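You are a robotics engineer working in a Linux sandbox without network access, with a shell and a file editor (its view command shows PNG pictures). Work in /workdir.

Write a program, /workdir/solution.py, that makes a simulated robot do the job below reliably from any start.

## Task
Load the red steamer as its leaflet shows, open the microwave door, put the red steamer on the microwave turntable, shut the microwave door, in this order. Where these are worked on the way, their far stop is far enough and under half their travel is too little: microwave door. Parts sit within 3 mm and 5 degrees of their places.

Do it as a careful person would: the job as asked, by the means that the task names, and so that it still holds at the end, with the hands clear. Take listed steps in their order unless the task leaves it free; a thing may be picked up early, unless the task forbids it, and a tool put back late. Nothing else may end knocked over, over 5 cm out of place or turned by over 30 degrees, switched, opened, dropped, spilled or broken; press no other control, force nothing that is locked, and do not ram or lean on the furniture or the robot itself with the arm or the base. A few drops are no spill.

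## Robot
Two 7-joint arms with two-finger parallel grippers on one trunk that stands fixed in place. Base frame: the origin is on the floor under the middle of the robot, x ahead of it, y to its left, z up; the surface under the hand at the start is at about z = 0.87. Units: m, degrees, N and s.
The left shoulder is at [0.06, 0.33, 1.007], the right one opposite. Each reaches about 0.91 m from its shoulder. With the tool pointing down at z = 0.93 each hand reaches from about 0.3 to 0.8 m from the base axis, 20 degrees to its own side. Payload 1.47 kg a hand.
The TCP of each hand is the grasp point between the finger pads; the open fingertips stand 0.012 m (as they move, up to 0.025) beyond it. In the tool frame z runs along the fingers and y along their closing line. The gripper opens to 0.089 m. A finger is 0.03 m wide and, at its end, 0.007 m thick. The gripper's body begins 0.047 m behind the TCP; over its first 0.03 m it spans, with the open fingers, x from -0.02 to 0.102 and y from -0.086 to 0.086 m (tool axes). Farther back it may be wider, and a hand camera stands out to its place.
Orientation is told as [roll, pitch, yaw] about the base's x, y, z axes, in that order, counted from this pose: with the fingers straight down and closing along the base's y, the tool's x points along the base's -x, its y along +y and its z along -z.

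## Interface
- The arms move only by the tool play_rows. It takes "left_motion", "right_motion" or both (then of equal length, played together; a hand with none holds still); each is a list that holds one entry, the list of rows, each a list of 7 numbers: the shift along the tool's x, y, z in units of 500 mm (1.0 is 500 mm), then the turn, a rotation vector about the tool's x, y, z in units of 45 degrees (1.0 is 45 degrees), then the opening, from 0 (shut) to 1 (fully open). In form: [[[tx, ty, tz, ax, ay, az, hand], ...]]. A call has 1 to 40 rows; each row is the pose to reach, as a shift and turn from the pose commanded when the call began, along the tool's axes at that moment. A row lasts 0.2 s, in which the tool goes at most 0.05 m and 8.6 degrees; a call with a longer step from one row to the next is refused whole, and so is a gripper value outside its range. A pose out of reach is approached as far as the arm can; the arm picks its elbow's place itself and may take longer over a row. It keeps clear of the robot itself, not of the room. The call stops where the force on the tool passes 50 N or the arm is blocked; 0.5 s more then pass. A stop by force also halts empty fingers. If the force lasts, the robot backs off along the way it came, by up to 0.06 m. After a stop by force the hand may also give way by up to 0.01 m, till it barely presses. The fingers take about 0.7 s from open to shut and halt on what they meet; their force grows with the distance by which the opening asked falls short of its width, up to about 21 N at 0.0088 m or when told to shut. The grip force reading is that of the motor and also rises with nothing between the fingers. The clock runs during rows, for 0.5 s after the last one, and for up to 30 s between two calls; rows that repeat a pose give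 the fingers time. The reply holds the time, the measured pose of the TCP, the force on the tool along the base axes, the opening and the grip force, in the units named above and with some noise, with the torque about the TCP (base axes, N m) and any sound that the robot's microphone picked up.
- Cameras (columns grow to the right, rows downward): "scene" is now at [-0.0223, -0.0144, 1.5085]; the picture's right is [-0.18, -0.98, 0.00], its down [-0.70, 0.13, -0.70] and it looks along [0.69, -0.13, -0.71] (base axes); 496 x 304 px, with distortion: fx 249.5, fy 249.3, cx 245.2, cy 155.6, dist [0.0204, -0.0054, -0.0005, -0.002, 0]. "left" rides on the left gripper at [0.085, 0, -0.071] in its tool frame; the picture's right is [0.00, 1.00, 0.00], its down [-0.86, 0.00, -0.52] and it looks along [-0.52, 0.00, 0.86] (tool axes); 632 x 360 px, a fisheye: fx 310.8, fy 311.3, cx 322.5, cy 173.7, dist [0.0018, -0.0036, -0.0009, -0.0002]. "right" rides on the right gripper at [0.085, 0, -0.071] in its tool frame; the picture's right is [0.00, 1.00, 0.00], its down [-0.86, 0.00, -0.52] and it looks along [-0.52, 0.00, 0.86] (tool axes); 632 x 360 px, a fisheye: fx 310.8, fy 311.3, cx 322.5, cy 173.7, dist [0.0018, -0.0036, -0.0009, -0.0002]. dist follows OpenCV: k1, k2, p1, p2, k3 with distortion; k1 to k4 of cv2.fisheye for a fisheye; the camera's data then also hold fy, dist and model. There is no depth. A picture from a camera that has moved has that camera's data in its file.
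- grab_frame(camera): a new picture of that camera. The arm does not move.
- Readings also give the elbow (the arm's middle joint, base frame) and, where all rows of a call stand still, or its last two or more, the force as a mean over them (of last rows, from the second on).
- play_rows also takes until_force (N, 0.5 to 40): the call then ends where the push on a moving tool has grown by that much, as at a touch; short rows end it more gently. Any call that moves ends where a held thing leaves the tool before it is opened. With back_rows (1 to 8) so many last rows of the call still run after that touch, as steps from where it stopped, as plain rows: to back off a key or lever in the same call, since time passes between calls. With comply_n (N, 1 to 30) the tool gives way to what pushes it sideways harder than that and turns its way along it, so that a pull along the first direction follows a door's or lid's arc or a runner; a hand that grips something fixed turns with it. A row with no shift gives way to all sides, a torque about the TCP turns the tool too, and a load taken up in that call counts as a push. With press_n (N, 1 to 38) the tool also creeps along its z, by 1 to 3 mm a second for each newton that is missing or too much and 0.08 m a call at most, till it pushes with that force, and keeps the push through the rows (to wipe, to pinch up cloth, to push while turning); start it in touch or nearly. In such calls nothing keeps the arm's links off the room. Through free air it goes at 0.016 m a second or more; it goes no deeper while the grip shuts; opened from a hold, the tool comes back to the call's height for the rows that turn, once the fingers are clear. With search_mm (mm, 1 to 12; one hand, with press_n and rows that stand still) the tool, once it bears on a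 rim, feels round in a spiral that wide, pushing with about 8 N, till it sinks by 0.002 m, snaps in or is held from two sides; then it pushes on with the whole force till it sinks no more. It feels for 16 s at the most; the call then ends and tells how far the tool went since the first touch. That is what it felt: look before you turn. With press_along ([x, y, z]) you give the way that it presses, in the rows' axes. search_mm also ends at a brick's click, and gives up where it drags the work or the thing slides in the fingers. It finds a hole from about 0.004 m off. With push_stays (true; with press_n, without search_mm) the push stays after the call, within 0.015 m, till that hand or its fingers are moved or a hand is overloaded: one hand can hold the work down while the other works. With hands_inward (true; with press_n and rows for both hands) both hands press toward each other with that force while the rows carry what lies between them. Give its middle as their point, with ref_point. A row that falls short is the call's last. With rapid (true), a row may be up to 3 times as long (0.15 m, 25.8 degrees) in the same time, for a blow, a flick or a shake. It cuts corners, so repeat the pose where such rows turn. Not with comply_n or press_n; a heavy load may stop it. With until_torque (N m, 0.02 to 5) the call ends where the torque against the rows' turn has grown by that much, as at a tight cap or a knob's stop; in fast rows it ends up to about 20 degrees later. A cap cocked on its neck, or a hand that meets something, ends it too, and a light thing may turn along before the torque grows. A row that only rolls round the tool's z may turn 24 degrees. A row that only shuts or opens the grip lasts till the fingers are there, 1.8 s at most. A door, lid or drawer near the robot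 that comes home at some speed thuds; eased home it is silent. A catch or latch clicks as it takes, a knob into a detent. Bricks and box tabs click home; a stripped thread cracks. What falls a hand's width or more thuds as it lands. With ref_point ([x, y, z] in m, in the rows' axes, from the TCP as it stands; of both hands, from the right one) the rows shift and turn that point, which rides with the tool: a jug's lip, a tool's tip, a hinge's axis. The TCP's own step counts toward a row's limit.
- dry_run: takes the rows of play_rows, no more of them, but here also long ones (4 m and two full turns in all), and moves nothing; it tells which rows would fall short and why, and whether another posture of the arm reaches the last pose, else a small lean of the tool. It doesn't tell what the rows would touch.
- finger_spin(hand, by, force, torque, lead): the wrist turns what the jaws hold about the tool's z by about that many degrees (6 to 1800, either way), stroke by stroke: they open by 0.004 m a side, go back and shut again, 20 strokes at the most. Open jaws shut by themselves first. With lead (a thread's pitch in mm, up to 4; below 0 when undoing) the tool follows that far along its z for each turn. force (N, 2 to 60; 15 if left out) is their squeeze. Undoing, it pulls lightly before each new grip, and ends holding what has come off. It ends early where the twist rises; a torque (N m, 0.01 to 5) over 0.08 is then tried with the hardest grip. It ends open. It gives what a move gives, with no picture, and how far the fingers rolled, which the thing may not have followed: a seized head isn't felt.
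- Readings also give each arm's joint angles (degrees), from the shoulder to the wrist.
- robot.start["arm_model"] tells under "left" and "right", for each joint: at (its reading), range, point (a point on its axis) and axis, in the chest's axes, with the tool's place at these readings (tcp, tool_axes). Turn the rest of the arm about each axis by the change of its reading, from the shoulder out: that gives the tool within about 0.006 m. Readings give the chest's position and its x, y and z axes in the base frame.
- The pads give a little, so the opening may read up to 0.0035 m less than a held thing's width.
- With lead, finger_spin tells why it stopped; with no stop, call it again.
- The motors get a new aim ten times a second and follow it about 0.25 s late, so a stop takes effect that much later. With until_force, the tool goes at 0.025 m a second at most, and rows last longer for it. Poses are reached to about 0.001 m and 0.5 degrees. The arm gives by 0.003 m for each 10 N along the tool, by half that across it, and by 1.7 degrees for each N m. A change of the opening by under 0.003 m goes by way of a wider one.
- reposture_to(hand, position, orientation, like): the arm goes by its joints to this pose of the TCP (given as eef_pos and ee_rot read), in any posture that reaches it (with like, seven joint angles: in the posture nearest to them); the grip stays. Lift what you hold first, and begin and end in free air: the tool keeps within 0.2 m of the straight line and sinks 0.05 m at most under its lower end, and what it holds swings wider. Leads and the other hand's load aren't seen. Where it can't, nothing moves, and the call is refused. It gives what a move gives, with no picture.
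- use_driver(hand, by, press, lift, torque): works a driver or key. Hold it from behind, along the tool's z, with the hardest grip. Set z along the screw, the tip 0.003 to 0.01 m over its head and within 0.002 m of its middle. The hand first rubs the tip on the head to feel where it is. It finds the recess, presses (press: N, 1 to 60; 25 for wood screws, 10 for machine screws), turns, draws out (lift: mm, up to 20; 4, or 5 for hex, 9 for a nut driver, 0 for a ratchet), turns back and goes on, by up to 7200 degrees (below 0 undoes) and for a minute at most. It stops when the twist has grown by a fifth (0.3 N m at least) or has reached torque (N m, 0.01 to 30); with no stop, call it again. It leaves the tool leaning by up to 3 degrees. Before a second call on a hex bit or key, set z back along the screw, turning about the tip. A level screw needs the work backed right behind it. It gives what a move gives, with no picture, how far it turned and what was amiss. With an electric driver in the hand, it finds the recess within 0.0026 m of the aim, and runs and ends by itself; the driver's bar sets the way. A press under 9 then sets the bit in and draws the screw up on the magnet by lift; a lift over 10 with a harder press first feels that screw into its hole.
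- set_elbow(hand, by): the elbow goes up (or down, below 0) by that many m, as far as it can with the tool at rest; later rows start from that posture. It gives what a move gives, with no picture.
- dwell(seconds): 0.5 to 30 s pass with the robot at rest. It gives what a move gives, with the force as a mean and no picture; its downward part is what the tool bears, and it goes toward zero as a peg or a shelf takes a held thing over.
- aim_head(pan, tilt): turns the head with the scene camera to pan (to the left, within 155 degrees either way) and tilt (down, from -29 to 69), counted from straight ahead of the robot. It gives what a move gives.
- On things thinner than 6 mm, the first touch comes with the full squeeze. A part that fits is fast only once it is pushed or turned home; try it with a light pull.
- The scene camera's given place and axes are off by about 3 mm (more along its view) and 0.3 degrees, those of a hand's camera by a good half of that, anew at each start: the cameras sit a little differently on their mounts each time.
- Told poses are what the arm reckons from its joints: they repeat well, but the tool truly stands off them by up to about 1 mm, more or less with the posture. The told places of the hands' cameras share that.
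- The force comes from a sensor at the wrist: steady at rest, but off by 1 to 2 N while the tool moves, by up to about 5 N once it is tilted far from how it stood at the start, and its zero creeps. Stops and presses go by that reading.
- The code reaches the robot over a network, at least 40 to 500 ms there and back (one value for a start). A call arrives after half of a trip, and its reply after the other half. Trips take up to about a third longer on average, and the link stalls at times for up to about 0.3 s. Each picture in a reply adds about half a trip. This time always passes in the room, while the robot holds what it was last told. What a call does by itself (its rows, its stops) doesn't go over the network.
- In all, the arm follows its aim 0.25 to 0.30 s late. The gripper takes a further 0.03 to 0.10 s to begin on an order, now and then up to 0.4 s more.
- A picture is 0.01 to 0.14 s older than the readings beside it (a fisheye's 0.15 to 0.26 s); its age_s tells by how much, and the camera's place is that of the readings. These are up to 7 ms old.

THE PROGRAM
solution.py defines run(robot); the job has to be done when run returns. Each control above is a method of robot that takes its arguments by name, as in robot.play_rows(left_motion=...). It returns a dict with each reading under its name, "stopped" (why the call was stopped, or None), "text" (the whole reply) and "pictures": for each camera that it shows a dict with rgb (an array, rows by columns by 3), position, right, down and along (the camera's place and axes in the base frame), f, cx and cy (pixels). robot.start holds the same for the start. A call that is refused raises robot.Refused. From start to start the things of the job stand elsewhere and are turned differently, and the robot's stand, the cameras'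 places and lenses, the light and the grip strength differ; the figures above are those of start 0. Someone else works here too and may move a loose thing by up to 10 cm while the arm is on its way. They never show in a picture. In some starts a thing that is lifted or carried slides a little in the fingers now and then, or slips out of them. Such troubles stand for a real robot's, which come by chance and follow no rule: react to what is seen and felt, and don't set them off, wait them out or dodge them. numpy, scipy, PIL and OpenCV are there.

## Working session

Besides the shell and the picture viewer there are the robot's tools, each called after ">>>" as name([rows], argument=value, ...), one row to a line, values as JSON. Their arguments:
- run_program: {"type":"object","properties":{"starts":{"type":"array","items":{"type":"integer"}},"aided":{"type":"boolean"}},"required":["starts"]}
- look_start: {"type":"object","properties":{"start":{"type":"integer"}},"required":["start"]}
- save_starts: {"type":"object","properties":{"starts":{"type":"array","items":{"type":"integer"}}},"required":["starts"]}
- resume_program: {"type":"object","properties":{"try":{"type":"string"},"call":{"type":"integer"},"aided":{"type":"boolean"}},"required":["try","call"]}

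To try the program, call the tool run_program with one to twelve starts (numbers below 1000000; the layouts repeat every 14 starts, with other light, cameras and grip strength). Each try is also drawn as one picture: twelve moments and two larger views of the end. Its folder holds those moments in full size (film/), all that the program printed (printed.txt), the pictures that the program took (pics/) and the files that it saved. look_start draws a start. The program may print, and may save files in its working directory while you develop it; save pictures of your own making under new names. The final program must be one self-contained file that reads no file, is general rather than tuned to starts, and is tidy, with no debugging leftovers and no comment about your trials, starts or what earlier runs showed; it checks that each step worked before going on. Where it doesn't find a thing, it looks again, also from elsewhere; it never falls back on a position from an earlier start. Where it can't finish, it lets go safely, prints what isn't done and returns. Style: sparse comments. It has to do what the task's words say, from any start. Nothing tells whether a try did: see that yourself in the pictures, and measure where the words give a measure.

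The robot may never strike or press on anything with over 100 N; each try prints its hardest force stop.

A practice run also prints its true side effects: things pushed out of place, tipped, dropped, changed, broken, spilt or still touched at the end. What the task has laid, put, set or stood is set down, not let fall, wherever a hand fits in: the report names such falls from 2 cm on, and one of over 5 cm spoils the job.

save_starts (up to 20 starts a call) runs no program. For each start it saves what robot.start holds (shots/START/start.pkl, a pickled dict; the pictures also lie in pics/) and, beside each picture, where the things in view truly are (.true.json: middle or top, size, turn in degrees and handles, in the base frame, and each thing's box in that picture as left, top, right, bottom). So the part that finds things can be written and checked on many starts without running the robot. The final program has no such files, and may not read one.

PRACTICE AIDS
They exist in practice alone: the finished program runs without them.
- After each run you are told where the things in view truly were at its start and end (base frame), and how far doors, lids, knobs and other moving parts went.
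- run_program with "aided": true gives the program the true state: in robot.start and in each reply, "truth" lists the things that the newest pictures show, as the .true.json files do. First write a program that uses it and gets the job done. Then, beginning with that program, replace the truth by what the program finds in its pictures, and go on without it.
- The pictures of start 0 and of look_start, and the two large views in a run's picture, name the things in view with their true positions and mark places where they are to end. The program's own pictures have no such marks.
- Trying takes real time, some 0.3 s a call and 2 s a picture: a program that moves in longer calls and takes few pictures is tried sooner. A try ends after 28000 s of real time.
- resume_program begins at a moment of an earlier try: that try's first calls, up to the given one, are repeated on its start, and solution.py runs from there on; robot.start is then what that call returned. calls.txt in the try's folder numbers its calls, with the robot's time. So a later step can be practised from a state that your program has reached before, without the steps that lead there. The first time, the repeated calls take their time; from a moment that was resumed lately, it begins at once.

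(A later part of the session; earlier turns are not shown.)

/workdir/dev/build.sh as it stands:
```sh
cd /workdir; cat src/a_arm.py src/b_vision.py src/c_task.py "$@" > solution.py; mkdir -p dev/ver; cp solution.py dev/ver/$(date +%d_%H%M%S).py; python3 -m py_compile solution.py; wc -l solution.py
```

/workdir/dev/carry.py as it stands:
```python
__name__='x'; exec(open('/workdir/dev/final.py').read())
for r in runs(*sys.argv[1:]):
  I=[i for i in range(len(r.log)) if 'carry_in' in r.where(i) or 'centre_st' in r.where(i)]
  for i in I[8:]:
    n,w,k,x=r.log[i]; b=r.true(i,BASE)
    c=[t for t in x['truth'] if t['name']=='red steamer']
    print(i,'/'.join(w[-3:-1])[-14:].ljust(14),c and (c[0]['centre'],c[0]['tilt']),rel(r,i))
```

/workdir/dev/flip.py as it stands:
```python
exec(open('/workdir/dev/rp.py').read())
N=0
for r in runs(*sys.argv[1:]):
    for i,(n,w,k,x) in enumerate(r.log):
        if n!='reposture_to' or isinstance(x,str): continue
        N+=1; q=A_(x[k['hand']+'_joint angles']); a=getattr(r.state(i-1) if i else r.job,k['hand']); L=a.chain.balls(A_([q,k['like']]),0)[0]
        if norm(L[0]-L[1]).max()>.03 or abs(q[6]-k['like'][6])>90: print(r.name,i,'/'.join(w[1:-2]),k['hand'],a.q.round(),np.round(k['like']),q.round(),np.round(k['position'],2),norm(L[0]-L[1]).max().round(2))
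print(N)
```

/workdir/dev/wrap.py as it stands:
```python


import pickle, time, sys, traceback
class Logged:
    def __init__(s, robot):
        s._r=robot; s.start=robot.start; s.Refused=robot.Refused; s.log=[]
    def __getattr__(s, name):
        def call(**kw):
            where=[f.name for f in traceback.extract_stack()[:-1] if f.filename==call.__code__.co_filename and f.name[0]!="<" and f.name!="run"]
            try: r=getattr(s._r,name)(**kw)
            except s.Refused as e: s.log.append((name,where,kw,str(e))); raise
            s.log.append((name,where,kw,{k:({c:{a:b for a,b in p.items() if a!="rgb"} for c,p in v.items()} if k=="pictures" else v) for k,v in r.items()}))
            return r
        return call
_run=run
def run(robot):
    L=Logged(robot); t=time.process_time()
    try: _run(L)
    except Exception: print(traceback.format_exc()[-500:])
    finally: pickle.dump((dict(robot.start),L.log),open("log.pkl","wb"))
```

```bash
cd /workdir && sed -n 1,480p src/c_task.py
```

```text
# ---------------------------------------------------------------- handling

class Thing:
    def __init__(self, kind, pose):
        self.kind, self.pose = kind, pose

    @property
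    def middle(self):
        return self.pose[0] + self.pose[1][:, 2] * self.kind.height / 2

    @property
    def yaw(self):
        return heading(self.pose[1][:, 0])

    @property
    def upright(self):
        return self.pose[1][2, 2] > 0.8

    @property
    def radius(self):
        return self.kind.width / 2 if self.kind.solids else HALF

    def overlaps(self, other):
        return norm((self.middle - other.middle)[:2]) < 0.8 * (self.radius + other.radius)

    def blocks(self):
        p, top = self.middle, self.middle[2] + self.kind.height / 2
        if self.kind.solids:
            return [post(p, self.radius, 0, top) if self.upright else post(p, 1.4 * self.radius, 0, p[2] + self.radius)]
        if self.kind is LID:
            return [block(p, (HALF, HALF), 0, top + 0.002, self.yaw), post(p, LID.width / 2, 0, top + 0.02)]
        walls = [block(p + WALL * unit(a), (HALF - WALL, HALF), 0, top, a) for a in self.yaw + np.arange(4) * 90]
        return walls + [block(p - 0.092 * unit(self.yaw), (0.022, 0.016), top - 0.024, top, self.yaw)] * (self.kind is BASE)

    def balls(self):
        if self.kind.solids:
            return np.array([(0, 0, self.kind.height / 2, 1.1 * self.radius)])
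        spots = list(itertools.product((-0.053, -0.018, 0.018, 0.053), repeat=2)) + [(-0.095, 0)] * (self.kind is BASE)
        return np.array([(x, y, 0.018, 0.022) for x, y in spots])


def twins(kind, pose):
    """The poses in which a thing looks the same."""
    same = [(pose[0], pose[1] @ turn(a * UP)) for a in range(0, 360, 15 if kind.solids else 360 if kind is BASE else 90)]
    return same + [compose(twin, (kind.height * UP, DOWN)) for twin in same if kind is CORN]


def holds(kind, upright):
    """Ways to hold a thing: a cost, and the tool's pose in the thing's frame."""
    def hold(tips, yaw, lean, depth=0.0):
        return backed((tips, down(yaw, lean, yaw)), tip_length(kind.width) - depth)

    if not upright and kind is DUMPLING:
        return [(0, hold(0.011 * UP, 0, -115, 0.008))]
    if not upright:
        return [(0, hold(0.02 * UP, 0, lean, depth)) for lean, depth in ((60, 0.0035), (90, 0.008), (-90, 0.008))]
    ways = []
    for lean in (0, 12, 24, 36):
        if kind is PLUG or (kind is DUMPLING and lean):
            sites = [(lean / 3000 * unit(0), 0)]
        elif kind.solids:
            sites = [(offset * unit(0), 0) for offset in (-0.004, 0.004)]
        elif kind is LID:
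            sites = [(0 * UP, yaw) for yaw in (0, 30, 60)]
        else:
            sites = [(WALL * unit(wall), wall + side) for wall in ((0, 90, -90) if kind is BASE else (0,)) for side in (90, -90)]
        ways += [(lean * 4e-4, hold(site + (kind.tips + 0.013 * np.sin(np.radians(lean))) * UP, yaw, lean)) for site, yaw in sites]
    return ways


def nest(layer):
    return layer.pose[0] + (layer.kind.height - NEST) * UP, turn(layer.yaw * UP)


def seats(basket):
    return [(basket.pose[0] + SEAT * unit(a) + FLOOR * UP, turn(a * UP)) for a in basket.yaw + 45 + np.arange(4) * 90]


def with_handle(pose, views):
    """The pose of a red square turned to suit its handle; None where it has none."""
    patch = np.array([[(x, y + k, 0.026) for x in (-0.106, -0.098, -0.09) for k in (-0.007, 0.007)] for y in (-0.04, 0, 0.04)])
    for _, R in twins(LID, pose):
        rgb = np.concatenate([view.sample(pose[0] + patch @ R.T) for view in views], 1)
        one_side, middle, other_side = colour_mask(BASE, rgb).sum(1) / (np.isfinite(rgb[..., 0]).sum(1) + 0.5)
        if middle - min(one_side, other_side) > 0.5:
            return pose[0], R
    return None


def spot(kinds, views, centre, half, z, least):
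    """Where the views show things of these kinds standing at about the height z: (score, thing)."""
    hits = []
    for kind in kinds:
        for score, pose in (spot_rounds if kind.solids else spot_squares)(kind, views, centre, half, z):
            pose = with_handle(pose, views) if kind is BASE else pose
            if pose and score > least:
                hits.append((score + 0.2 * (kind is BASE), Thing(kind, pose)))
    return hits


def surest(hits):
    """The best of the hits that can all be true together."""
    found = []
    for _, thing in sorted(hits, key=lambda hit: -hit[0]):
        if thing.kind is PLUG and any(other.kind is CORN and thing.overlaps(other) for _, other in hits):
            continue  # the pale core of a cob
        if not any(thing.overlaps(other) or (other.kind is thing.kind and not thing.kind.solids) for other in found):
            found.append(thing)
    return found


def pleated(view, foot):
    """Whether a dumpling shows its pleated top."""
    rings = np.array([foot + r * unit(np.arange(0, 360, 4.0)) + z * UP for r, z in ((0.009, 0.027), (0.011, 0.026), (0.013, 0.024))])
    grey = np.log(view.sample(rings).mean(-1) + 10).mean(0)
    return not norm(np.abs(np.fft.rfft(grey)[10:19])) < 0.45


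def refine(thing, view):
    """Fits a thing closely; gives the share of its outline that agrees."""
    model = edge_model(thing.kind)
    if thing.kind.solids:
        swing = 0, 0, 0 if thing.upright else 10
        thing.pose, share = fit(model, thing.pose, [view], (0.003, 0.003, 0), swing, (0.003, 0.002), swell=0.0002)
        if thing.kind is DUMPLING and not pleated(view, thing.pose[0]):
            overturned = compose(thing.pose, (DUMPLING.height * UP, DOWN))
            thing.pose, share = fit(model, overturned, [view], (0.003, 0.003, 0), 0, (0.003, 0.002), tolerance=0.0015)
    else:
        pose = fit(model, thing.pose, [view], (0.005, 0.005, 0.002), (0, 0, 3), (0.005, 0.003))[0]
        thing.pose, share = fit(model, pose, [view], 0.003, 1.5, (0.003, 0.002))
    return share


def perforated(view, centre):
    """Whether the steam holes of a basket's floor show at a place."""
    grey = cv2.GaussianBlur(np.log(Plan([view], centre, 0.013, centre[2], 0.0005).rgb.mean(-1) + 10), (0, 0), 1.2)
    lines = np.ones((11, 1)), np.ones((1, 11)), np.eye(8), np.eye(8)[::-1]
    dots = np.min([ndimage.black_tophat(grey, footprint=line) for line in lines], 0)
    return np.percentile(dots[8:-8, 8:-8], 95) > 0.05


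def locate(kinds, view, centre, half, z, guesses=()):
    """The things that one close picture shows, fitted."""
    least, credit = (1.25, 0.45) if kinds[0].solids else (1.05, 0.35)
    hits = spot(kinds, [view], centre, half, z, 0.25) + [(credit, Thing(t.kind, t.pose)) for t in guesses]
    shares = [refine(thing, view) for _, thing in hits]
    return surest([(score + 2 * share, thing) for (score, thing), share in zip(hits, shares) if share > 0.7 and score + share > least])


# ---------------------------------------------------------------- the job

# Keep-out zones in the microwave's frame (x, y, z ranges): counter, side counter, tall cabinet,
# microwave, wall cupboard, its handles, and the strips of counter with other things on them.
ZONES = np.array([(-0.19, 0.6, -1.5, 0.55, 0, COUNTER), (-0.435, -0.1, -1.5, -0.204, 0, COUNTER), (-0.195, 0.6, 0.49, 1.2, 0, 2),
                  (-0.008, 0.4, -0.103, 0.416, 0, 1.185), (-0.025, 0.6, -0.4, 0.55, 1.395, 2.2), (-0.075, 0, -0.045, 0.075, 1.41, 2.2),
                  (0.225, 0.6, -0.5, 0, 0, 0.93), (0.255, 0.6, -0.5, 0, 0, 1.15),
                  (-0.115, -0.022, -0.6, -0.44, 0, 0.97), (-0.105, 0.6, -1.5, -0.58, 0, 0.97), (-0.03, 0.2, -0.6, -0.47, 0, 0.895),
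                  (0.15, 0.6, -1.5, -0.48, 0, 1.15), (-0.1, 0.6, -1.5, -0.9, 0, 1.15)])
SURVEY = [(-0.1, -0.12), (0.05, -0.22), (0.05, -0.42), (-0.11, -0.42), (-0.11, -0.26), (-0.27, -0.33), (-0.27, -0.58), (-0.27, -0.82)]
SIGHT = np.array([-0.517, 0.0, 0.856])
HOOK = np.array([0.0, -0.048, 0.0125])
HANDLE = np.array([-0.097, 0.0, 0.017])
BORE = 0.016
ENTRY = 15
# The fingertips' way in the microwave: distance from the turntable's middle, height over it, step.
STROKE = [(0.182, 0.037, 0.02), (0.145, 0.036, 0.002), (0.13, 0.03, 0.002), (0.12, 0.026, 0.002), (0.114, 0.026, 0.002),
          (0.14, 0.042, 0.005), (0.22, 0.052, 0.02), (0.31, 0.052, 0.02)]
ROUNDS = (CORN, DUMPLING, PLUG)


class Job:
    def __init__(self, robot):
        self.robot = robot
        self.left, self.right = Arm(robot, "left", self.room), Arm(robot, "right", self.room)
        self.left.other, self.right.other = self.right, self.left
        self.offsets = {camera: np.zeros(6) for camera in ("scene", "left", "right")}
        self.oven = self.site = self.held = self.grasp = None
        self.door = 0.0
        self.loose, self.stack = [], []

    def point(self, x, y, z):
        return self.oven[0] + self.oven[1] @ (x, y, z)

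    @property
    def top(self):
        return [t for t in self.stack if not t.kind.solids][-1]

    def door_frame(self, angle):
        R = turn(-angle * UP)
        return compose(self.oven, (HINGE - R @ HINGE, R))

    def room(self, without=()):
        yaw = heading(self.oven[1][:, 0])
        blocks = [block(self.point((x0 + x1) / 2, (y0 + y1) / 2, 0), ((x1 - x0) / 2, (y1 - y0) / 2), z0, z1, yaw)
                  for x0, x1, y0, y1, z0, z1 in ZONES]
        p, R = self.door_frame(self.door)
        blocks.append(block(p + R @ (0.02, 0.205, 0), (0.02, 0.205), 0.9, DOOR_TOP, yaw - self.door))
        return blocks + [b for t in self.loose + self.stack if t not in (self.held, *without) for b in t.blocks()]

    # ------------------------------------------------------------ looking

    def view(self, camera, picture=None):
        picture = picture or self.robot.grab_frame(camera=camera)["pictures"][camera]
        hidden = [group for arm in (self.left, self.right) if camera in (arm.side, "scene") for group in arm.covers(camera)]
        return View(picture, self.offsets[camera], hidden)

    def look(self, point, distance=0.2, around=0, leans=(31, 18, 45, 60)):
        """A picture of a point from the right hand; `around` turns the camera from the far side of the hand."""
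        arm = self.right
        yaws = heading(point - arm.chain.shoulder) + around + np.array([0, -25, 25, -50, 50, -80, 80])
        for extra, lean, yaw in itertools.product((0, 0.06), leans, yaws):
            R = down(yaw, lean, yaw)
            pose = point - R @ (EYE + (distance + extra) * SIGHT), R
            if hand_gaps([pose], SPAN, self.room())[0] > 0.012 and arm.plan([pose]):
                arm.travel(pose)
                if arm.opening < SPAN:
                    arm.grip(SPAN)
                return self.view("right")
        raise Trouble(f"no view of {np.round(point, 2)}")

    def park(self, arm):
        side = np.sign(arm.chain.shoulder[1])
        arm.travel((np.array([0.26, 0.32, 1.39]), down(-30)) if side > 0 else (np.array([0.33, -0.6, 1.2]), down(-40)))

    def find_microwave(self):
        views = [self.view(camera, picture) for camera, picture in self.robot.start["pictures"].items()]
        for pan in (10, 35, -15, None):
            score, pose = spot_microwave(views)
            if score > 0.2:
                self.oven, share = fit(face_model(FACE), pose, views, (0.02, 0.02, 0), (0, 0, 1), (0.02, 0.012, 0.008), tolerance=0.004)
                if share > 0.45:
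                    return
            if pan is not None:
                self.robot.aim_head(pan=pan, tilt=35)
                self.left.move(self.left.p + (0, 0.04, 0.01), down(-10, 45, -10))
                views = [self.view("scene"), self.view("left")]
        raise Trouble("the microwave is not seen")

    def measure_microwave(self):
        for distance in (0.24, 0.28, 0.21):
            views = [self.look(self.point(0, y, z), distance, around, (85, 70))
                     for y, z, around in ((0.22, 1.03, -25), (0.01, 1.08, -45), (0.01, 0.99, -10))]
            pose, share = fit(face_model(FACE), self.oven, views, (0.01, 0.01, 0), (0, 0, 2), (0.012, 0.006, 0.003, 0.002))
            if share > 0.45:
                self.oven = pose
                return
        raise Trouble("the microwave's face is not seen clearly")

    def measure_edge(self):
        """Finds the stack's site, where the handle stands out over the side counter's edge and fingers fit above and below it."""
        model = face_model(np.array([(x, 0, 0, 0, 1, 0, 1, 0, 0, 0.1, 0.1, 0.1) for x in np.arange(-0.09, 0.09, 0.003)]))
        guess = self.point(-0.3, ZONES[1, 3], COUNTER), self.oven[1]
        for around in (0, -60, 60):
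            view = self.look(guess[0] - 0.03 * guess[1][:, 1], 0.24, around)
            edge, share = fit(model, guess, [view], (0, 0.05, 0), (0, 0, 3), (0.035, 0.012, 0.004), tolerance=0.0015)
            if share > 0.7:
                self.site = compose(edge, (np.array([-0.015, -0.063, 0.0]), turn(-90 * UP)))
                return
        raise Trouble("the counter's edge is not seen")

    def calibrate(self):
        """Finds how the right camera sits on its mount, from views all round the base."""
        for _ in range(3):
            base = self.find(BASE)[0]
            views = [self.look(base.middle, distance, around) for distance, around in ((0.2, -110), (0.26, -55), (0.2, 0), (0.26, 55), (0.2, 110))]
            model, saved = edge_model(BASE), self.offsets["right"].copy()
            pose = at(base.pose[0], COUNTER), turn(base.yaw * UP)
            pose = fit(model, pose, views, (0.005, 0.005, 0), (0, 0, 3), (0.008, 0.004, 0.002, 0.002), calibrate=True)[0]
            if min(fit(model, pose, [view], 0, 0, (0.002,))[1] for view in views) > 0.7:
                return
            self.offsets["right"][:] = saved
        raise Trouble("the views of the base don't agree")

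    def is_loose(self, thing):
        """Whether a thing stands on the working part of the counter, apart from the stack."""
        zones, under, above = self.room()[:len(ZONES)], *(np.array([[*thing.middle[:2], z, 0]]) for z in (0.5, COUNTER + 0.04))
        return clearance(under, zones[:2]) < 0 < clearance(above, zones[2:]) and not any(map(thing.overlaps, self.stack[:1]))

    def survey(self, around=0):
        views = [self.look(self.point(x, y, COUNTER), 0.31, around) for x, y in SURVEY]
        kinds = [kind for kind in (BASE, GREEN, WHITE, LID) if all(layer.kind is not kind for layer in self.stack)]
        squares = surest(spot(kinds, views, self.point(-0.2, -0.6, 0), (0.3, 0.55), COUNTER + 0.002, 0.28))
        rounds = surest(spot(ROUNDS, views, self.point(-0.09, -0.27, 0), (0.35, 0.35), COUNTER + 0.002, 0.34))
        self.loose = [t for t in squares + rounds if self.is_loose(t) and not any(t is not s and t.overlaps(s) for s in squares)]

    def examine(self, thing, around):
        """Looks closely where a thing was; gives the thing as it is now, with the picture."""
        kind, centre = thing.kind, thing.middle
        view = self.look(centre + kind.height / 2 * UP, 0.17 if kind.solids else 0.21, around)
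        self.loose.remove(thing)
        kinds, half, guesses = (ROUNDS, 0.14, []) if kind.solids else ([kind], 0.2, [thing])
        seen = [t for t in locate(kinds, view, centre, half, COUNTER + 0.002, guesses) if self.is_loose(t)]
        self.loose = seen + [t for t in self.loose if not any(t.overlaps(s) and t.radius < 2 * s.radius for s in seen)]
        return next((t for t in seen if t.kind is kind and norm(t.middle - centre) < 0.03), None), view

    def find(self, kind):
        for around in (0, -50, 50):
            for _ in range(8):
                known = [t for t in self.loose if t.kind is kind]
                if not known:
                    break
                thing, view = self.examine(known[0], around)
                if thing:
                    return thing, view
            self.survey(around)
        raise Trouble(f"no {kind.name} is found")

    def recheck(self):
        """Looks at the stack's top layer, wherever the stack is now; gives the picture."""
        layer = self.top
        for distance, around in ((0.2, 0), (0.3, 0), (0.2, -60), (0.2, 60)):
            view = self.look(layer.pose[0] + layer.kind.height * UP, distance, around)
            for seen in locate([layer.kind], view, layer.pose[0], 0.22, layer.pose[0][2], [layer]):
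                shift = at(seen.pose[0] - layer.pose[0], 0)
                R = turn(wrap(seen.yaw - layer.yaw, 360 if layer.kind is BASE else 90) * UP)
                motion = compose((layer.pose[0] + shift, R @ layer.pose[1]), inverse(layer.pose))
                for thing in self.stack:
                    thing.pose = compose(motion, thing.pose)
                if norm(shift) < 0.02 and distance < 0.25:
                    return view
        raise Trouble(f"the {layer.kind.name} is not seen on the stack")

    # ------------------------------------------------------------ picking and placing

    def choose(self, thing, places):
        """The hold that suits both the thing's place and one of the new places, with the tool's poses there."""
        arm, kind, blocks = self.right, thing.kind, self.room([thing])
        blocks[:2] = [b - 0.008 * np.eye(8)[2] for b in blocks[:2]]

        def ranked(poses, hold, spare, enough):
            tools = [compose(twin, hold) for pose in poses for twin in twins(kind, pose)]
            tools = [(p, R) for p, R in tools if abs(R[2, 1]) < 0.12 and R[2, 2] < -0.4]
            gaps = np.min([hand_gaps([backed(tool, by) for tool in tools], kind.width + spare, blocks) for by in (0, 0.03, 0.06)], 0) if tools else []
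            twists = [abs(wrap(heading(R[:, 1]) + 90 - heading(p - arm.chain.shoulder))) for p, R in tools]
            return sorted(((min(gap, enough) - 1e-5 * twist, tool) for gap, twist, tool in zip(gaps, twists, tools) if gap > 0.001),
                          key=lambda option: -option[0])

        def reachable(options):
            for merit, tool in options[:16]:
                for ease, _ in arm.plan([backed(tool, 0.06), tool, raised(tool, 0.075)]):
                    return merit + 0.3 * min(ease - 0.08, 0), tool
            return -1, None

        best = -0.5, None
        for cost, hold in holds(kind, thing.upright):
            grasps, releases = ranked([thing.pose], hold, 0.014, 0.008), ranked(places, hold, 0.006, 0.008)
            if grasps and releases and grasps[0][0] + releases[0][0] - cost > best[0]:
                (first, grasp), (second, release) = reachable(grasps), reachable(releases)
                if first + second - cost > best[0]:
                    best = first + second - cost, (grasp, release)
        return best[1]

    def pick(self, thing, view, grasp):
        """Takes a thing after a last look; tells whether it is in the hand."""
        arm, kind, model = self.right, thing.kind, edge_model(thing.kind)
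        arm.grip(kind.width + 0.014)
        arm.travel(backed(grasp, 0.06), grasp, raised(grasp, 0.075))
        arm.settle(*backed(grasp, 0.06))
        near, hold = self.view("right"), compose(inverse(thing.pose), grasp)
        pose = fit(model, thing.pose, [view, near], 0.003, 0, (0.003, 0.002), swell=0.0002)[0]
        share = fit(model, pose, [near], 0, 0, (0.002,))[1]
        if share < (0.42 if kind.solids else 0.55) or norm((pose[0] - thing.pose[0])[:2]) > 0.003:
            return False
        thing.pose, grasp = pose, compose(pose, hold)
        arm.touch(grasp[0], 4, 0.004)
        if norm(arm.p - grasp[0]) < 0.003 and arm.settle(*grasp):
            arm.grip(kind.squeeze)
            if self.holding(kind):
                self.held, self.grasp, arm.load = thing, grasp, moved(thing.balls(), *inverse(hold))
                return True
        arm.grip(kind.width + 0.014)
        arm.move(*backed(grasp, 0.06), step=0.012)
        return False

    def holding(self, kind):
        """What the opening tells. It can't tell of a dumpling, which the next look into the basket accounts for."""
        return kind is DUMPLING or max(0.001, kind.width - 0.004) < self.right.width < kind.width + 0.004

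    def lower(self, release):
        """Brings the held thing down till it stands, which is early if it has slid in the fingers; tells whether it does."""
        arm, p, soft = self.right, release[0], self.held.kind is DUMPLING
        arm.settle(at(p, arm.p[2]), release[1])
        force, beyond = (3.5, 0.002) if soft else (6, 0.006)
        met = arm.touch(p + 0.014 * UP, force, 0.004) or arm.touch(p - beyond * UP, force)
        return (met or soft) and arm.p[2] < p[2] + 0.022 and self.holding(self.held.kind)

    def insert(self, release):
        """Feels for the hollow that takes the held thing. A high touch all round means that it has slid in the fingers."""
        arm, (p, R) = self.right, release
        deep = p[2] + 0.0025
        for nudge in [0 * UP, *(0.002 * unit(np.array([0, 120, 240, 60, 180, 300])))]:
            arm.sounds = ""
            if not self.lower((p + nudge, R)):
                return False
            if "snap" in arm.sounds or arm.p[2] < deep:
                return True
            if not nudge.any():
                deep = max(deep, arm.p[2] - 0.002)
            arm.move(arm.p + 0.007 * UP)
        return self.lower(release) and (self.held.kind is not PLUG or arm.p[2] < p[2] + 0.009)

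    def still_there(self, layer, lookout):
        if norm(self.right.p - lookout[0]) > 0.01:
            self.right.move(*lookout, step=0.02)
        return fit(edge_model(layer.kind), layer.pose, [self.view("right")], 0.001, 0, (0.003, 0.002))[1] > 0.5

    def put(self, release, support=None):
        """Sets the held thing down, after a look past it to see that the layer which is to bear it is still there."""
        arm, kind = self.right, self.held.kind
        above = raised(release, 0.075)
        asides = [0.1 * self.site[1][:, 0], -0.06 * at(above[1][:, 0], 0)] if support and not kind.solids else [0]
        lookouts = [(above[0] + aside, above[1]) for aside in asides]
        arm.move(*raised(arm.pose, 0.07), step=0.012)
        if self.holding(kind):
            arm.travel(*lookouts, above, release, backed(release, 0.06))
        if not self.holding(kind) or (support and not any(self.still_there(support, lookout) for lookout in lookouts)):
            return False
        if not (arm.move(*above, step=0.02) and arm.move(*raised(release, 0.06 if kind in (CORN, DUMPLING) else 0.035))):
            return False
        return self.insert(release) if support and kind in (CORN, PLUG) else self.lower(release)

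    def put_back(self):
        if self.holding(self.held.kind):
            self.put(self.grasp)
        self.let_go()

    def let_go(self):
        arm = self.right
        arm.grip(self.held.kind.width + 0.006)
        arm.move(*backed(arm.pose, 0.06), step=0.008)
        self.held, arm.load = None, EMPTY

    def transfer(self, thing, view, places, support=None):
        """Moves a thing to one of the places; tells whether it was set down there."""
        choice = self.choose(thing, places)
        direct = choice is not None
        for spare in self.spare_places(thing):
            choice = choice or self.choose(thing, spare)
        if not choice:
            raise Trouble(f"the hand can't get at the {thing.kind.name}")
        grasp, release = choice
        if not self.pick(thing, view, grasp):
            return False
        if not self.put(release, support if direct else None):
            self.put_back()
            return False
        thing.pose = compose(release, compose(inverse(self.grasp), thing.pose))
        self.let_go()
        return direct

    def spare_places(self, thing):
        """Poses on the free counter before the microwave from which a thing is easy to take: upright ones, then lying ones."""
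        blocks = self.room([thing])[2:]
        spots = [self.point(-0.11, y, COUNTER) for y in (-0.08, -0.04, 0, 0.04)]
        p = max(spots, key=lambda p: min(clearance(np.array([[*p, 0]]), blocks), 0.1))
        tilt = 80 if thing.kind is DUMPLING else 90  # from there a dumpling rolls upright
        lying = [turn(a * UP) @ turn(tilt * unit(90)) for a in range(0, 360, 30) if thing.kind.solids]
        lying = [(p + thing.radius * UP - R[:, 2] * thing.kind.height / 2, R) for R in lying if abs(R[0, 2]) < 0.1]
        return [(p, np.eye(3))], lying

    # ------------------------------------------------------------ loading

    def clear_site(self, gap):
        """Moves aside small things that stand too close to the stack's site."""
        for _ in range(6):
            close = [t for t in self.loose if t.kind.solids and np.abs((t.middle - self.site[0]) @ self.site[1]).max() < HALF + t.radius + gap]
            if not close:
                return
            thing, view = self.examine(close[0], 0)
            if thing:
                self.transfer(thing, view, [])

    def on_site(self, base, tolerance):
        return norm((base.pose[0] - self.site[0])[:2]) < tolerance and norm(base.pose[1][:2, 0] - self.site[1][:2, 0]) * HALF < tolerance

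    def place_base(self):
        self.clear_site(0.01)
        for _ in range(7):
```

```bash
cd /workdir && sed -n 481,1000p src/c_task.py
```

```text
            base, view = self.find(BASE)
            if self.on_site(base, 0.004):
                base.pose = at(base.pose[0], COUNTER), turn(base.yaw * UP)
                self.loose.remove(base)
                self.stack.append(base)
                return
            self.transfer(base, view, [self.site])
        raise Trouble("the base doesn't stay at the counter's edge")

    def sits(self, thing, place):
        """Looks whether a square part lies level and low on the stack; gives that and the last picture."""
        for around in (0, -60, 60):
            view = self.look(thing.pose[0] + thing.kind.height * UP, 0.2, around)
            for seen in locate([thing.kind], view, thing.pose[0], 0.2, thing.pose[0][2], [thing]):
                p, R = thing.pose = seen.pose
                if abs(p[2] - place[0][2]) + HALF * norm(R[:2, 2]) < 0.003:
                    thing.pose = at(p, place[0][2]), turn(thing.yaw * UP)
                    return True, view
        return False, view

    def add_layer(self, kind):
        for _ in range(7):
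            if self.top.kind is BASE and not self.on_site(self.top, 0.008):
                self.loose.append(self.stack.pop())
                self.place_base()
            self.clear_site(0.055)
            thing, view = self.find(kind)
            home, place = thing.pose, nest(self.top)
            if self.transfer(thing, view, [place], self.top):
                for next_place in (place, home):
                    seated, view = self.sits(thing, place)
                    if seated:
                        self.loose.remove(thing)
                        self.stack.append(thing)
                        return
                    self.transfer(thing, view, [next_place])
            self.recheck()
        raise Trouble(f"the {kind.name} doesn't sit on the stack")

    def fill(self, kind):
        basket = self.top
        for _ in range(14):
            view = self.recheck()
            free = seats(basket)
            inside = locate([kind], view, basket.pose[0], 0.085, free[0][0][2], [Thing(kind, seat) for seat in free])
            inside = [t for t in inside if np.abs((t.middle - basket.middle) @ basket.pose[1]).max() < 0.055]
            inside = [t for t in inside if kind is CORN or not perforated(view, t.middle)]
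            self.stack[self.stack.index(basket) + 1:] = inside
            astray = []
            for thing in inside:
                others = [seat for seat in free if norm(seat[0] - thing.pose[0]) > 0.0022 or not thing.upright]
                astray += [thing] * (len(others) == len(free))
                free = others
            if not free:
                return
            thing, view = (astray[0], view) if astray else self.find(kind)
            if astray:
                free = [min(free, key=lambda seat: norm(seat[0] - thing.middle))]
            if self.transfer(thing, view, free, basket):
                self.loose = [t for t in self.loose if t is not thing]
            elif thing not in self.loose and self.is_loose(thing):
                self.loose.insert(0, thing)
        raise Trouble(f"the {kind.name} doesn't sit in the {basket.kind.name}")

    def add_plug(self):
        arm, lid = self.right, self.top
        for _ in range(8):
            for seen in locate([PLUG], self.recheck(), lid.pose[0], 0.04, lid.pose[0][2] + BORE):
                if seen.upright and norm((seen.middle - lid.middle)[:2]) < 0.003:
                    self.stack.append(seen)
                    if "snap" not in arm.sounds.rpartition("pop")[2]:
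                        self.press_home(seen)
                    return
            thing, view = self.find(PLUG)
            if self.transfer(thing, view, [raised(lid.pose, BORE)], lid):
                self.loose.remove(thing)
        raise Trouble("the plug doesn't go into the lid")

    def press_home(self, plug):
        arm = self.right
        seated = plug.pose[0] + (PLUG.height + tip_length(0)) * UP, down(0)
        arm.grip(0)
        arm.travel(raised(seated, 0.03), seated)
        arm.sounds = ""
        met = arm.touch(seated[0] - 0.01 * UP, 12)
        proud = arm.p[2] - seated[0][2]
        arm.move(*raised(seated, 0.05))
        if not met or (proud > 0.003 and "snap" not in arm.sounds):
            raise Trouble("the plug doesn't go home")

    # ------------------------------------------------------------ the microwave

    def see_door(self, *cameras):
        """Measures the angle of a door that is less than half open; gives 90 where it isn't seen there."""
        views, angles = [self.view(camera) for camera in ("scene", *cameras)], np.arange(0, 45, 1.0)
        shares = [fit(face_model(DOOR), self.door_frame(a), views, 0, 0, (0.008,), tolerance=0.004)[1] for a in angles]
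        return angles[np.argmax(shares)] if max(shares) > 0.5 else 90

    def hook(self, dip, depth, angle=0.0, aside=0.0):
        """The open hand with one finger reaching slantwise into the door's grip pocket."""
        R = level(-36, dip)
        return compose(self.door_frame(angle), backed((POCKET + (0, aside, 0) - R @ HOOK, R), -depth))

    def unlatch(self):
        """Pulls the door ajar with whichever arm reaches its pocket best."""
        paths = {dip: [self.hook(dip, *stop) for stop in ((-0.08, 0), (0.021, 0), (0.021, 18), (-0.05, 18))] for dip in (0, 10, 20)}
        ways = [(merit - dip / 1000, arm, dip) for arm in (self.left, self.right) for dip in paths for merit, _ in arm.plan(paths[dip])]
        if not ways:
            raise Trouble("neither arm reaches the door")
        _, arm, dip = max(ways, key=lambda way: way[0])
        arm.travel((at(arm.p, 1.2), arm.R))
        for aside in (0, 0.002, -0.002, 0.004, -0.004):
            arm.grip(SPAN)
            arm.travel(*paths[dip])
            arm.settle(*self.hook(dip, -0.02, 0, aside))
            goal = self.hook(dip, 0.021, 0, aside)
            arm.touch(goal[0], 5, 0.002)
            depth = 0.021 + (arm.p - goal[0]) @ goal[1][:, 2]
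            if depth > 0.014:
                arm.play([self.hook(dip, depth, angle, aside - 0.002) for angle in np.linspace(0.5, 18, 36)])
            arm.move(*backed(arm.pose, 0.07), step=0.004)
            self.door = self.see_door(arm.side)
            if 12 < self.door < 45:
                return
            if 2 < self.door < 45:
                self.shut_door()
            self.door = 0.0
        raise Trouble("the door doesn't come open")

    def push_door(self, end, force=6):
        """Swings the door with a fingertip laid against its top edge, the last part gently."""
        arm, way, clear = self.left, np.sign(end - self.door), DOOR_TOP + 0.032
        start, lead = (self.door, 0.06) if way > 0 else (min(self.door + 3, 100), -0.04)

        def finger(angle, gap=0.0, z=DOOR_TOP - 0.023):
            lean, radius = (np.interp(angle, (20, 85), ends) for ends in ((45, 0), (0.28, 0.32)))
            tip = HINGE + radius * unit(-90 - angle) + (lead + way * gap) * unit(-angle) + z * UP
            return compose(self.oven, backed((tip, down(-0.8 * angle, lean, -0.8 * angle)), tip_length(0)))

        arm.grip(0)
        arm.travel(finger(start, 0.015, clear), *map(finger, np.linspace(start, end, 3)))
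        if arm.touch(finger(start, 0.015)[0], 5, 0.005):
            arm.move(*finger(start, 0.015, clear))
            raise Trouble("the finger doesn't get past the door's top edge")
        arm.move(*finger(start), step=0.004)
        if arm.play([finger(angle) for angle in np.linspace(start, end - 10 * way, 30)]):
            arm.play([finger(angle) for angle in np.linspace(end - 10 * way, end, 40)], until_force=force)
        tip = (arm.p + tip_length(0) * arm.R[:, 2] - self.point(*HINGE)) @ self.oven[1]
        self.door = np.clip(wrap(-90 - heading(tip)) + np.degrees(np.arcsin(lead / norm(tip[:2]))), 0, 100)
        arm.move(*finger(self.door, 0.02), step=0.01)
        arm.move(*finger(self.door, 0.02, clear))

    def open_door(self):
        self.park(self.right)
        self.robot.aim_head(pan=float(heading(self.point(0, 0.2, 0))), tilt=40)
        if self.door < 12:
            fit(face_model(FACE), self.oven, [self.view("scene")], 0, 0, (0.014, 0.008, 0.008), calibrate=True, tolerance=0.004)
            self.unlatch()
        self.park(self.right)
        if self.door < 45:
            self.push_door(55)
        self.push_door(103)
        self.park(self.left)
        if min(self.door, self.see_door()) < 85:
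            raise Trouble("the door isn't wide open")

    def shut_door(self):
        self.park(self.right)
        if self.door > 60:
            self.push_door(50)
        for force in (16, 22, 28):
            self.left.sounds = ""
            self.push_door(-6, force)
            self.park(self.left)
            self.door = self.see_door()
            if self.door <= (2 if "click" in self.left.sounds else 0):
                return
            if self.door > 45:
                break
        raise Trouble("the door isn't seen shut")

    def in_oven(self, r, z, dip):
        """The tool lying on its side, pointing at the turntable's middle from r away and z above."""
        return compose(self.oven, (TURNTABLE - r * unit(ENTRY) + z * UP, level(ENTRY, dip, 90)))

    def has_handle(self):
        return abs(self.right.width - 0.021) < 0.004

    def leave_handle(self):
        """Sets the steamer down where it is and draws the fingers off its handle."""
        arm = self.right
        if self.has_handle():
            arm.touch(arm.p - 0.026 * UP, 4)
            arm.grip(0.024)
        arm.grip(0.032)
        arm.move(*backed(arm.pose, 0.055), step=0.005)

    def slide_home(self):
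        """Slides a stack that has been moved back to the counter's edge, by the sides of its handle."""
        arm = self.right
        hold = backed((np.array([-0.099, 0.0, 0.012]), down(180, 25, 0)), tip_length(0.031))
        grasp, goal = compose(self.stack[0].pose, hold), compose(self.site, hold)
        self.clear_site(0.055)
        arm.grip(0.047)
        arm.travel(backed(grasp, 0.06), grasp, goal, backed(goal, 0.06))
        if not arm.touch(grasp[0], 4, 0.004):
            arm.grip(0)
            arm.play(between(grasp, goal, 0.002, 1) + [goal], until_force=20)
            arm.grip(0.047)
        arm.move(*backed(arm.pose, 0.06), step=0.008)

    def lift_steamer(self, onward):
        """Takes the handle between the fingers from above and below and lifts the steamer a little; gives that pose."""
        arm = self.right
        for _ in range(5):
            self.recheck()
            if not self.on_site(self.stack[0], 0.012):
                self.slide_home()
                continue
            grasp = compose(self.stack[0].pose, (HANDLE, level(0, 0, 90)))
            ready, lifted = backed(grasp, 0.07), raised(grasp, 0.02)
            arm.grip(0.05)
            arm.travel(raised(ready, 0.12), ready, grasp, raised(grasp, 0.106), *onward)
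            if arm.settle(*ready) and not arm.touch(grasp[0], 5, 0.004):
                empty = arm.force[2]
                arm.grip(0)
                if self.has_handle() and arm.move(*lifted, step=0.002) and self.has_handle() and empty - arm.force[2] > 5.5:
                    return lifted
            self.leave_handle()
            arm.move(*raised(ready, 0.12))
        raise Trouble("the steamer can't be lifted by its handle")

    def carry_in(self):
        """Carries the steamer in as far as the hand goes, and tilts it as it will rest there, on the turntable's rim."""
        arm = self.right
        onward = [self.in_oven(r, 0.045, dip) for r, dip in ((0.36, -1), (0.24, -1), (0.1545, 6.6))]
        lifted = self.lift_steamer(onward)
        path = [lifted, raised(lifted, 0.086), *onward]
        for k, step in enumerate((0.01, 0.015, 0.01, 0.006)):
            if not (arm.move(*path[k + 1], step=step, swing=3) and self.has_handle()):
                for pose in path[k::-1]:
                    arm.move(*pose, step=0.01, swing=3)
                self.leave_handle()
                raise Trouble("the steamer doesn't get into the microwave")
        self.leave_handle()
        self.stack = []

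    def centre_steamer(self):
        """Pushes the steamer by the end of its handle off the turntable's rim to its middle."""
        arm = self.right
        stroke = [backed(self.in_oven(r, z, 8), tip_length(0)) for r, z, _ in STROKE]
        arm.grip(0)
        if norm(arm.p - stroke[0][0]) > 0.05:
            arm.travel(stroke[-1], *stroke[:5])
        for _ in range(2):
            for pose, (_, _, step) in zip(stroke, STROKE):
                arm.move(*pose, step=step)
            middle = compose(self.oven, (TURNTABLE, turn(ENTRY * UP)))
            pose, share = fit(face_model(GREEN_BAND), middle, [self.view("right")], (0.01, 0.01, 0.003), (1, 1, 5), (0.02, 0.01, 0.005), tolerance=0.003)
            if share > 0.6 and norm(pose[0] - middle[0]) < 0.025:
                return
        raise Trouble("the steamer isn't seen in the middle of the turntable")

    def stand_back(self):
        """Sets down what is held and takes the hands away, as far as that can be done."""
        for action in [self.put_back] * bool(self.held) + [lambda: self.park(self.right), lambda: self.park(self.left)]:
            with contextlib.suppress(Trouble, self.robot.Refused):
                action()

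    def prepare(self):
        self.find_microwave()
        self.park(self.left)
        self.survey()
        self.calibrate()
        self.measure_microwave()
        self.measure_edge()

    def attempt(self, step):
        """Does a step, a second time from a fresh posture if need be; gives what stopped it."""
        for _ in range(2):
            try:
                step()
                return None
            except (Trouble, self.robot.Refused) as error:
                trouble = error
                self.stand_back()
        return trouble

    def steps(self):
        return [("find the things", self.prepare), ("set the base ready", self.place_base),
                ("put the green basket on", lambda: self.add_layer(GREEN)), ("put the corn in", lambda: self.fill(CORN)),
                ("put the white basket on", lambda: self.add_layer(WHITE)), ("put the dumplings in", lambda: self.fill(DUMPLING)),
                ("put the lid on", lambda: self.add_layer(LID)), ("push the vent plug in", self.add_plug),
                ("open the door", self.open_door), ("put the steamer in", self.carry_in),
                ("centre it on the turntable", self.centre_steamer), ("shut the door", self.shut_door)]


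def run(robot):
    job = Job(robot)
    steps = job.steps()
    for k, (_, step) in enumerate(steps):
        trouble = job.attempt(step)
        if trouble:
            print(f"Stopped: {trouble}. Not done: {', '.join(name for name, _ in steps[k:])}.")
            return
    print("Done.")
```

```bash
cd /workdir && export OMP_NUM_THREADS=1 && sh dev/build.sh dev/wrap.py && python3 dev/story.py 033 | tail -30; python3 dev/flip.py 033 | tail; python3 dev/carry.py 033_start117 | tail -20; ls runs | tail -20
```

```text
1473 solution.py
033_start117 r. |open_door@13 .Ud.D.d |carry_in@49 rrr.rrr.rrr. |centre_steamer@111 . |shut_door@122 .D[click@138].d
36
102 carry_in/move  ([0.295, -0.189, 0.99], 1)                                          |                                         |
103 carry_in/move  ([0.511, 0.189, 0.988], 0)                                          |                                         |
104 carry_in/move  ([0.63, 0.217, 0.992], 1)                                          |                                         |
105 carry_in/move  ([0.711, 0.237, 0.982], 7)                                          |                                         |
106 e_handle/touch ([0.712, 0.237, 0.974], 7)                                          |                                         |
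107 e_handle/touch ([0.712, 0.237, 0.974], 7)                                          |                                         |
108 ve_handle/grip ([0.712, 0.237, 0.974], 7)                                          |                                         |
109 ve_handle/grip ([0.712, 0.237, 0.974], 7)                                          |                                         |
110 ve_handle/move ([0.712, 0.237, 0.974], 7)                                          |                                         |
111 e_steamer/grip ([0.712, 0.237, 0.974], 7)                                          |                                         |
112 e_steamer/grip ([0.712, 0.237, 0.974], 7)                                          |                                         |
113 e_steamer/move ([0.712, 0.237, 0.974], 7)                                          |                                         |
114 e_steamer/move ([0.749, 0.248, 0.966], 2)                                          |                                         |
115 e_steamer/move ([0.752, 0.249, 0.966], 2)                                          |                                         |
116 e_steamer/move ([0.768, 0.254, 0.963], 0)                                          |                                         |
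117 e_steamer/move ([0.768, 0.254, 0.963], 0)                                          |                                         |
118 e_steamer/move ([0.768, 0.254, 0.963], 0)                                          |                                         |
119 e_steamer/move ([0.768, 0.254, 0.963], 0)                                          |                                         |
120 e_steamer/move ([0.768, 0.254, 0.963], 0)                                          |                                         |
121 centre_steamer ([0.768, 0.254, 0.963], 0)                                          |                                         |
026_start98
026_start99
027_start1
028_start1
029_start102
030_start112
030_start113
030_start114
030_start115
030_start116
030_start117
030_start118
030_start120
030_start121
030_start123
030_start124
030_start125
031_start116
032_start117
033_start117
```

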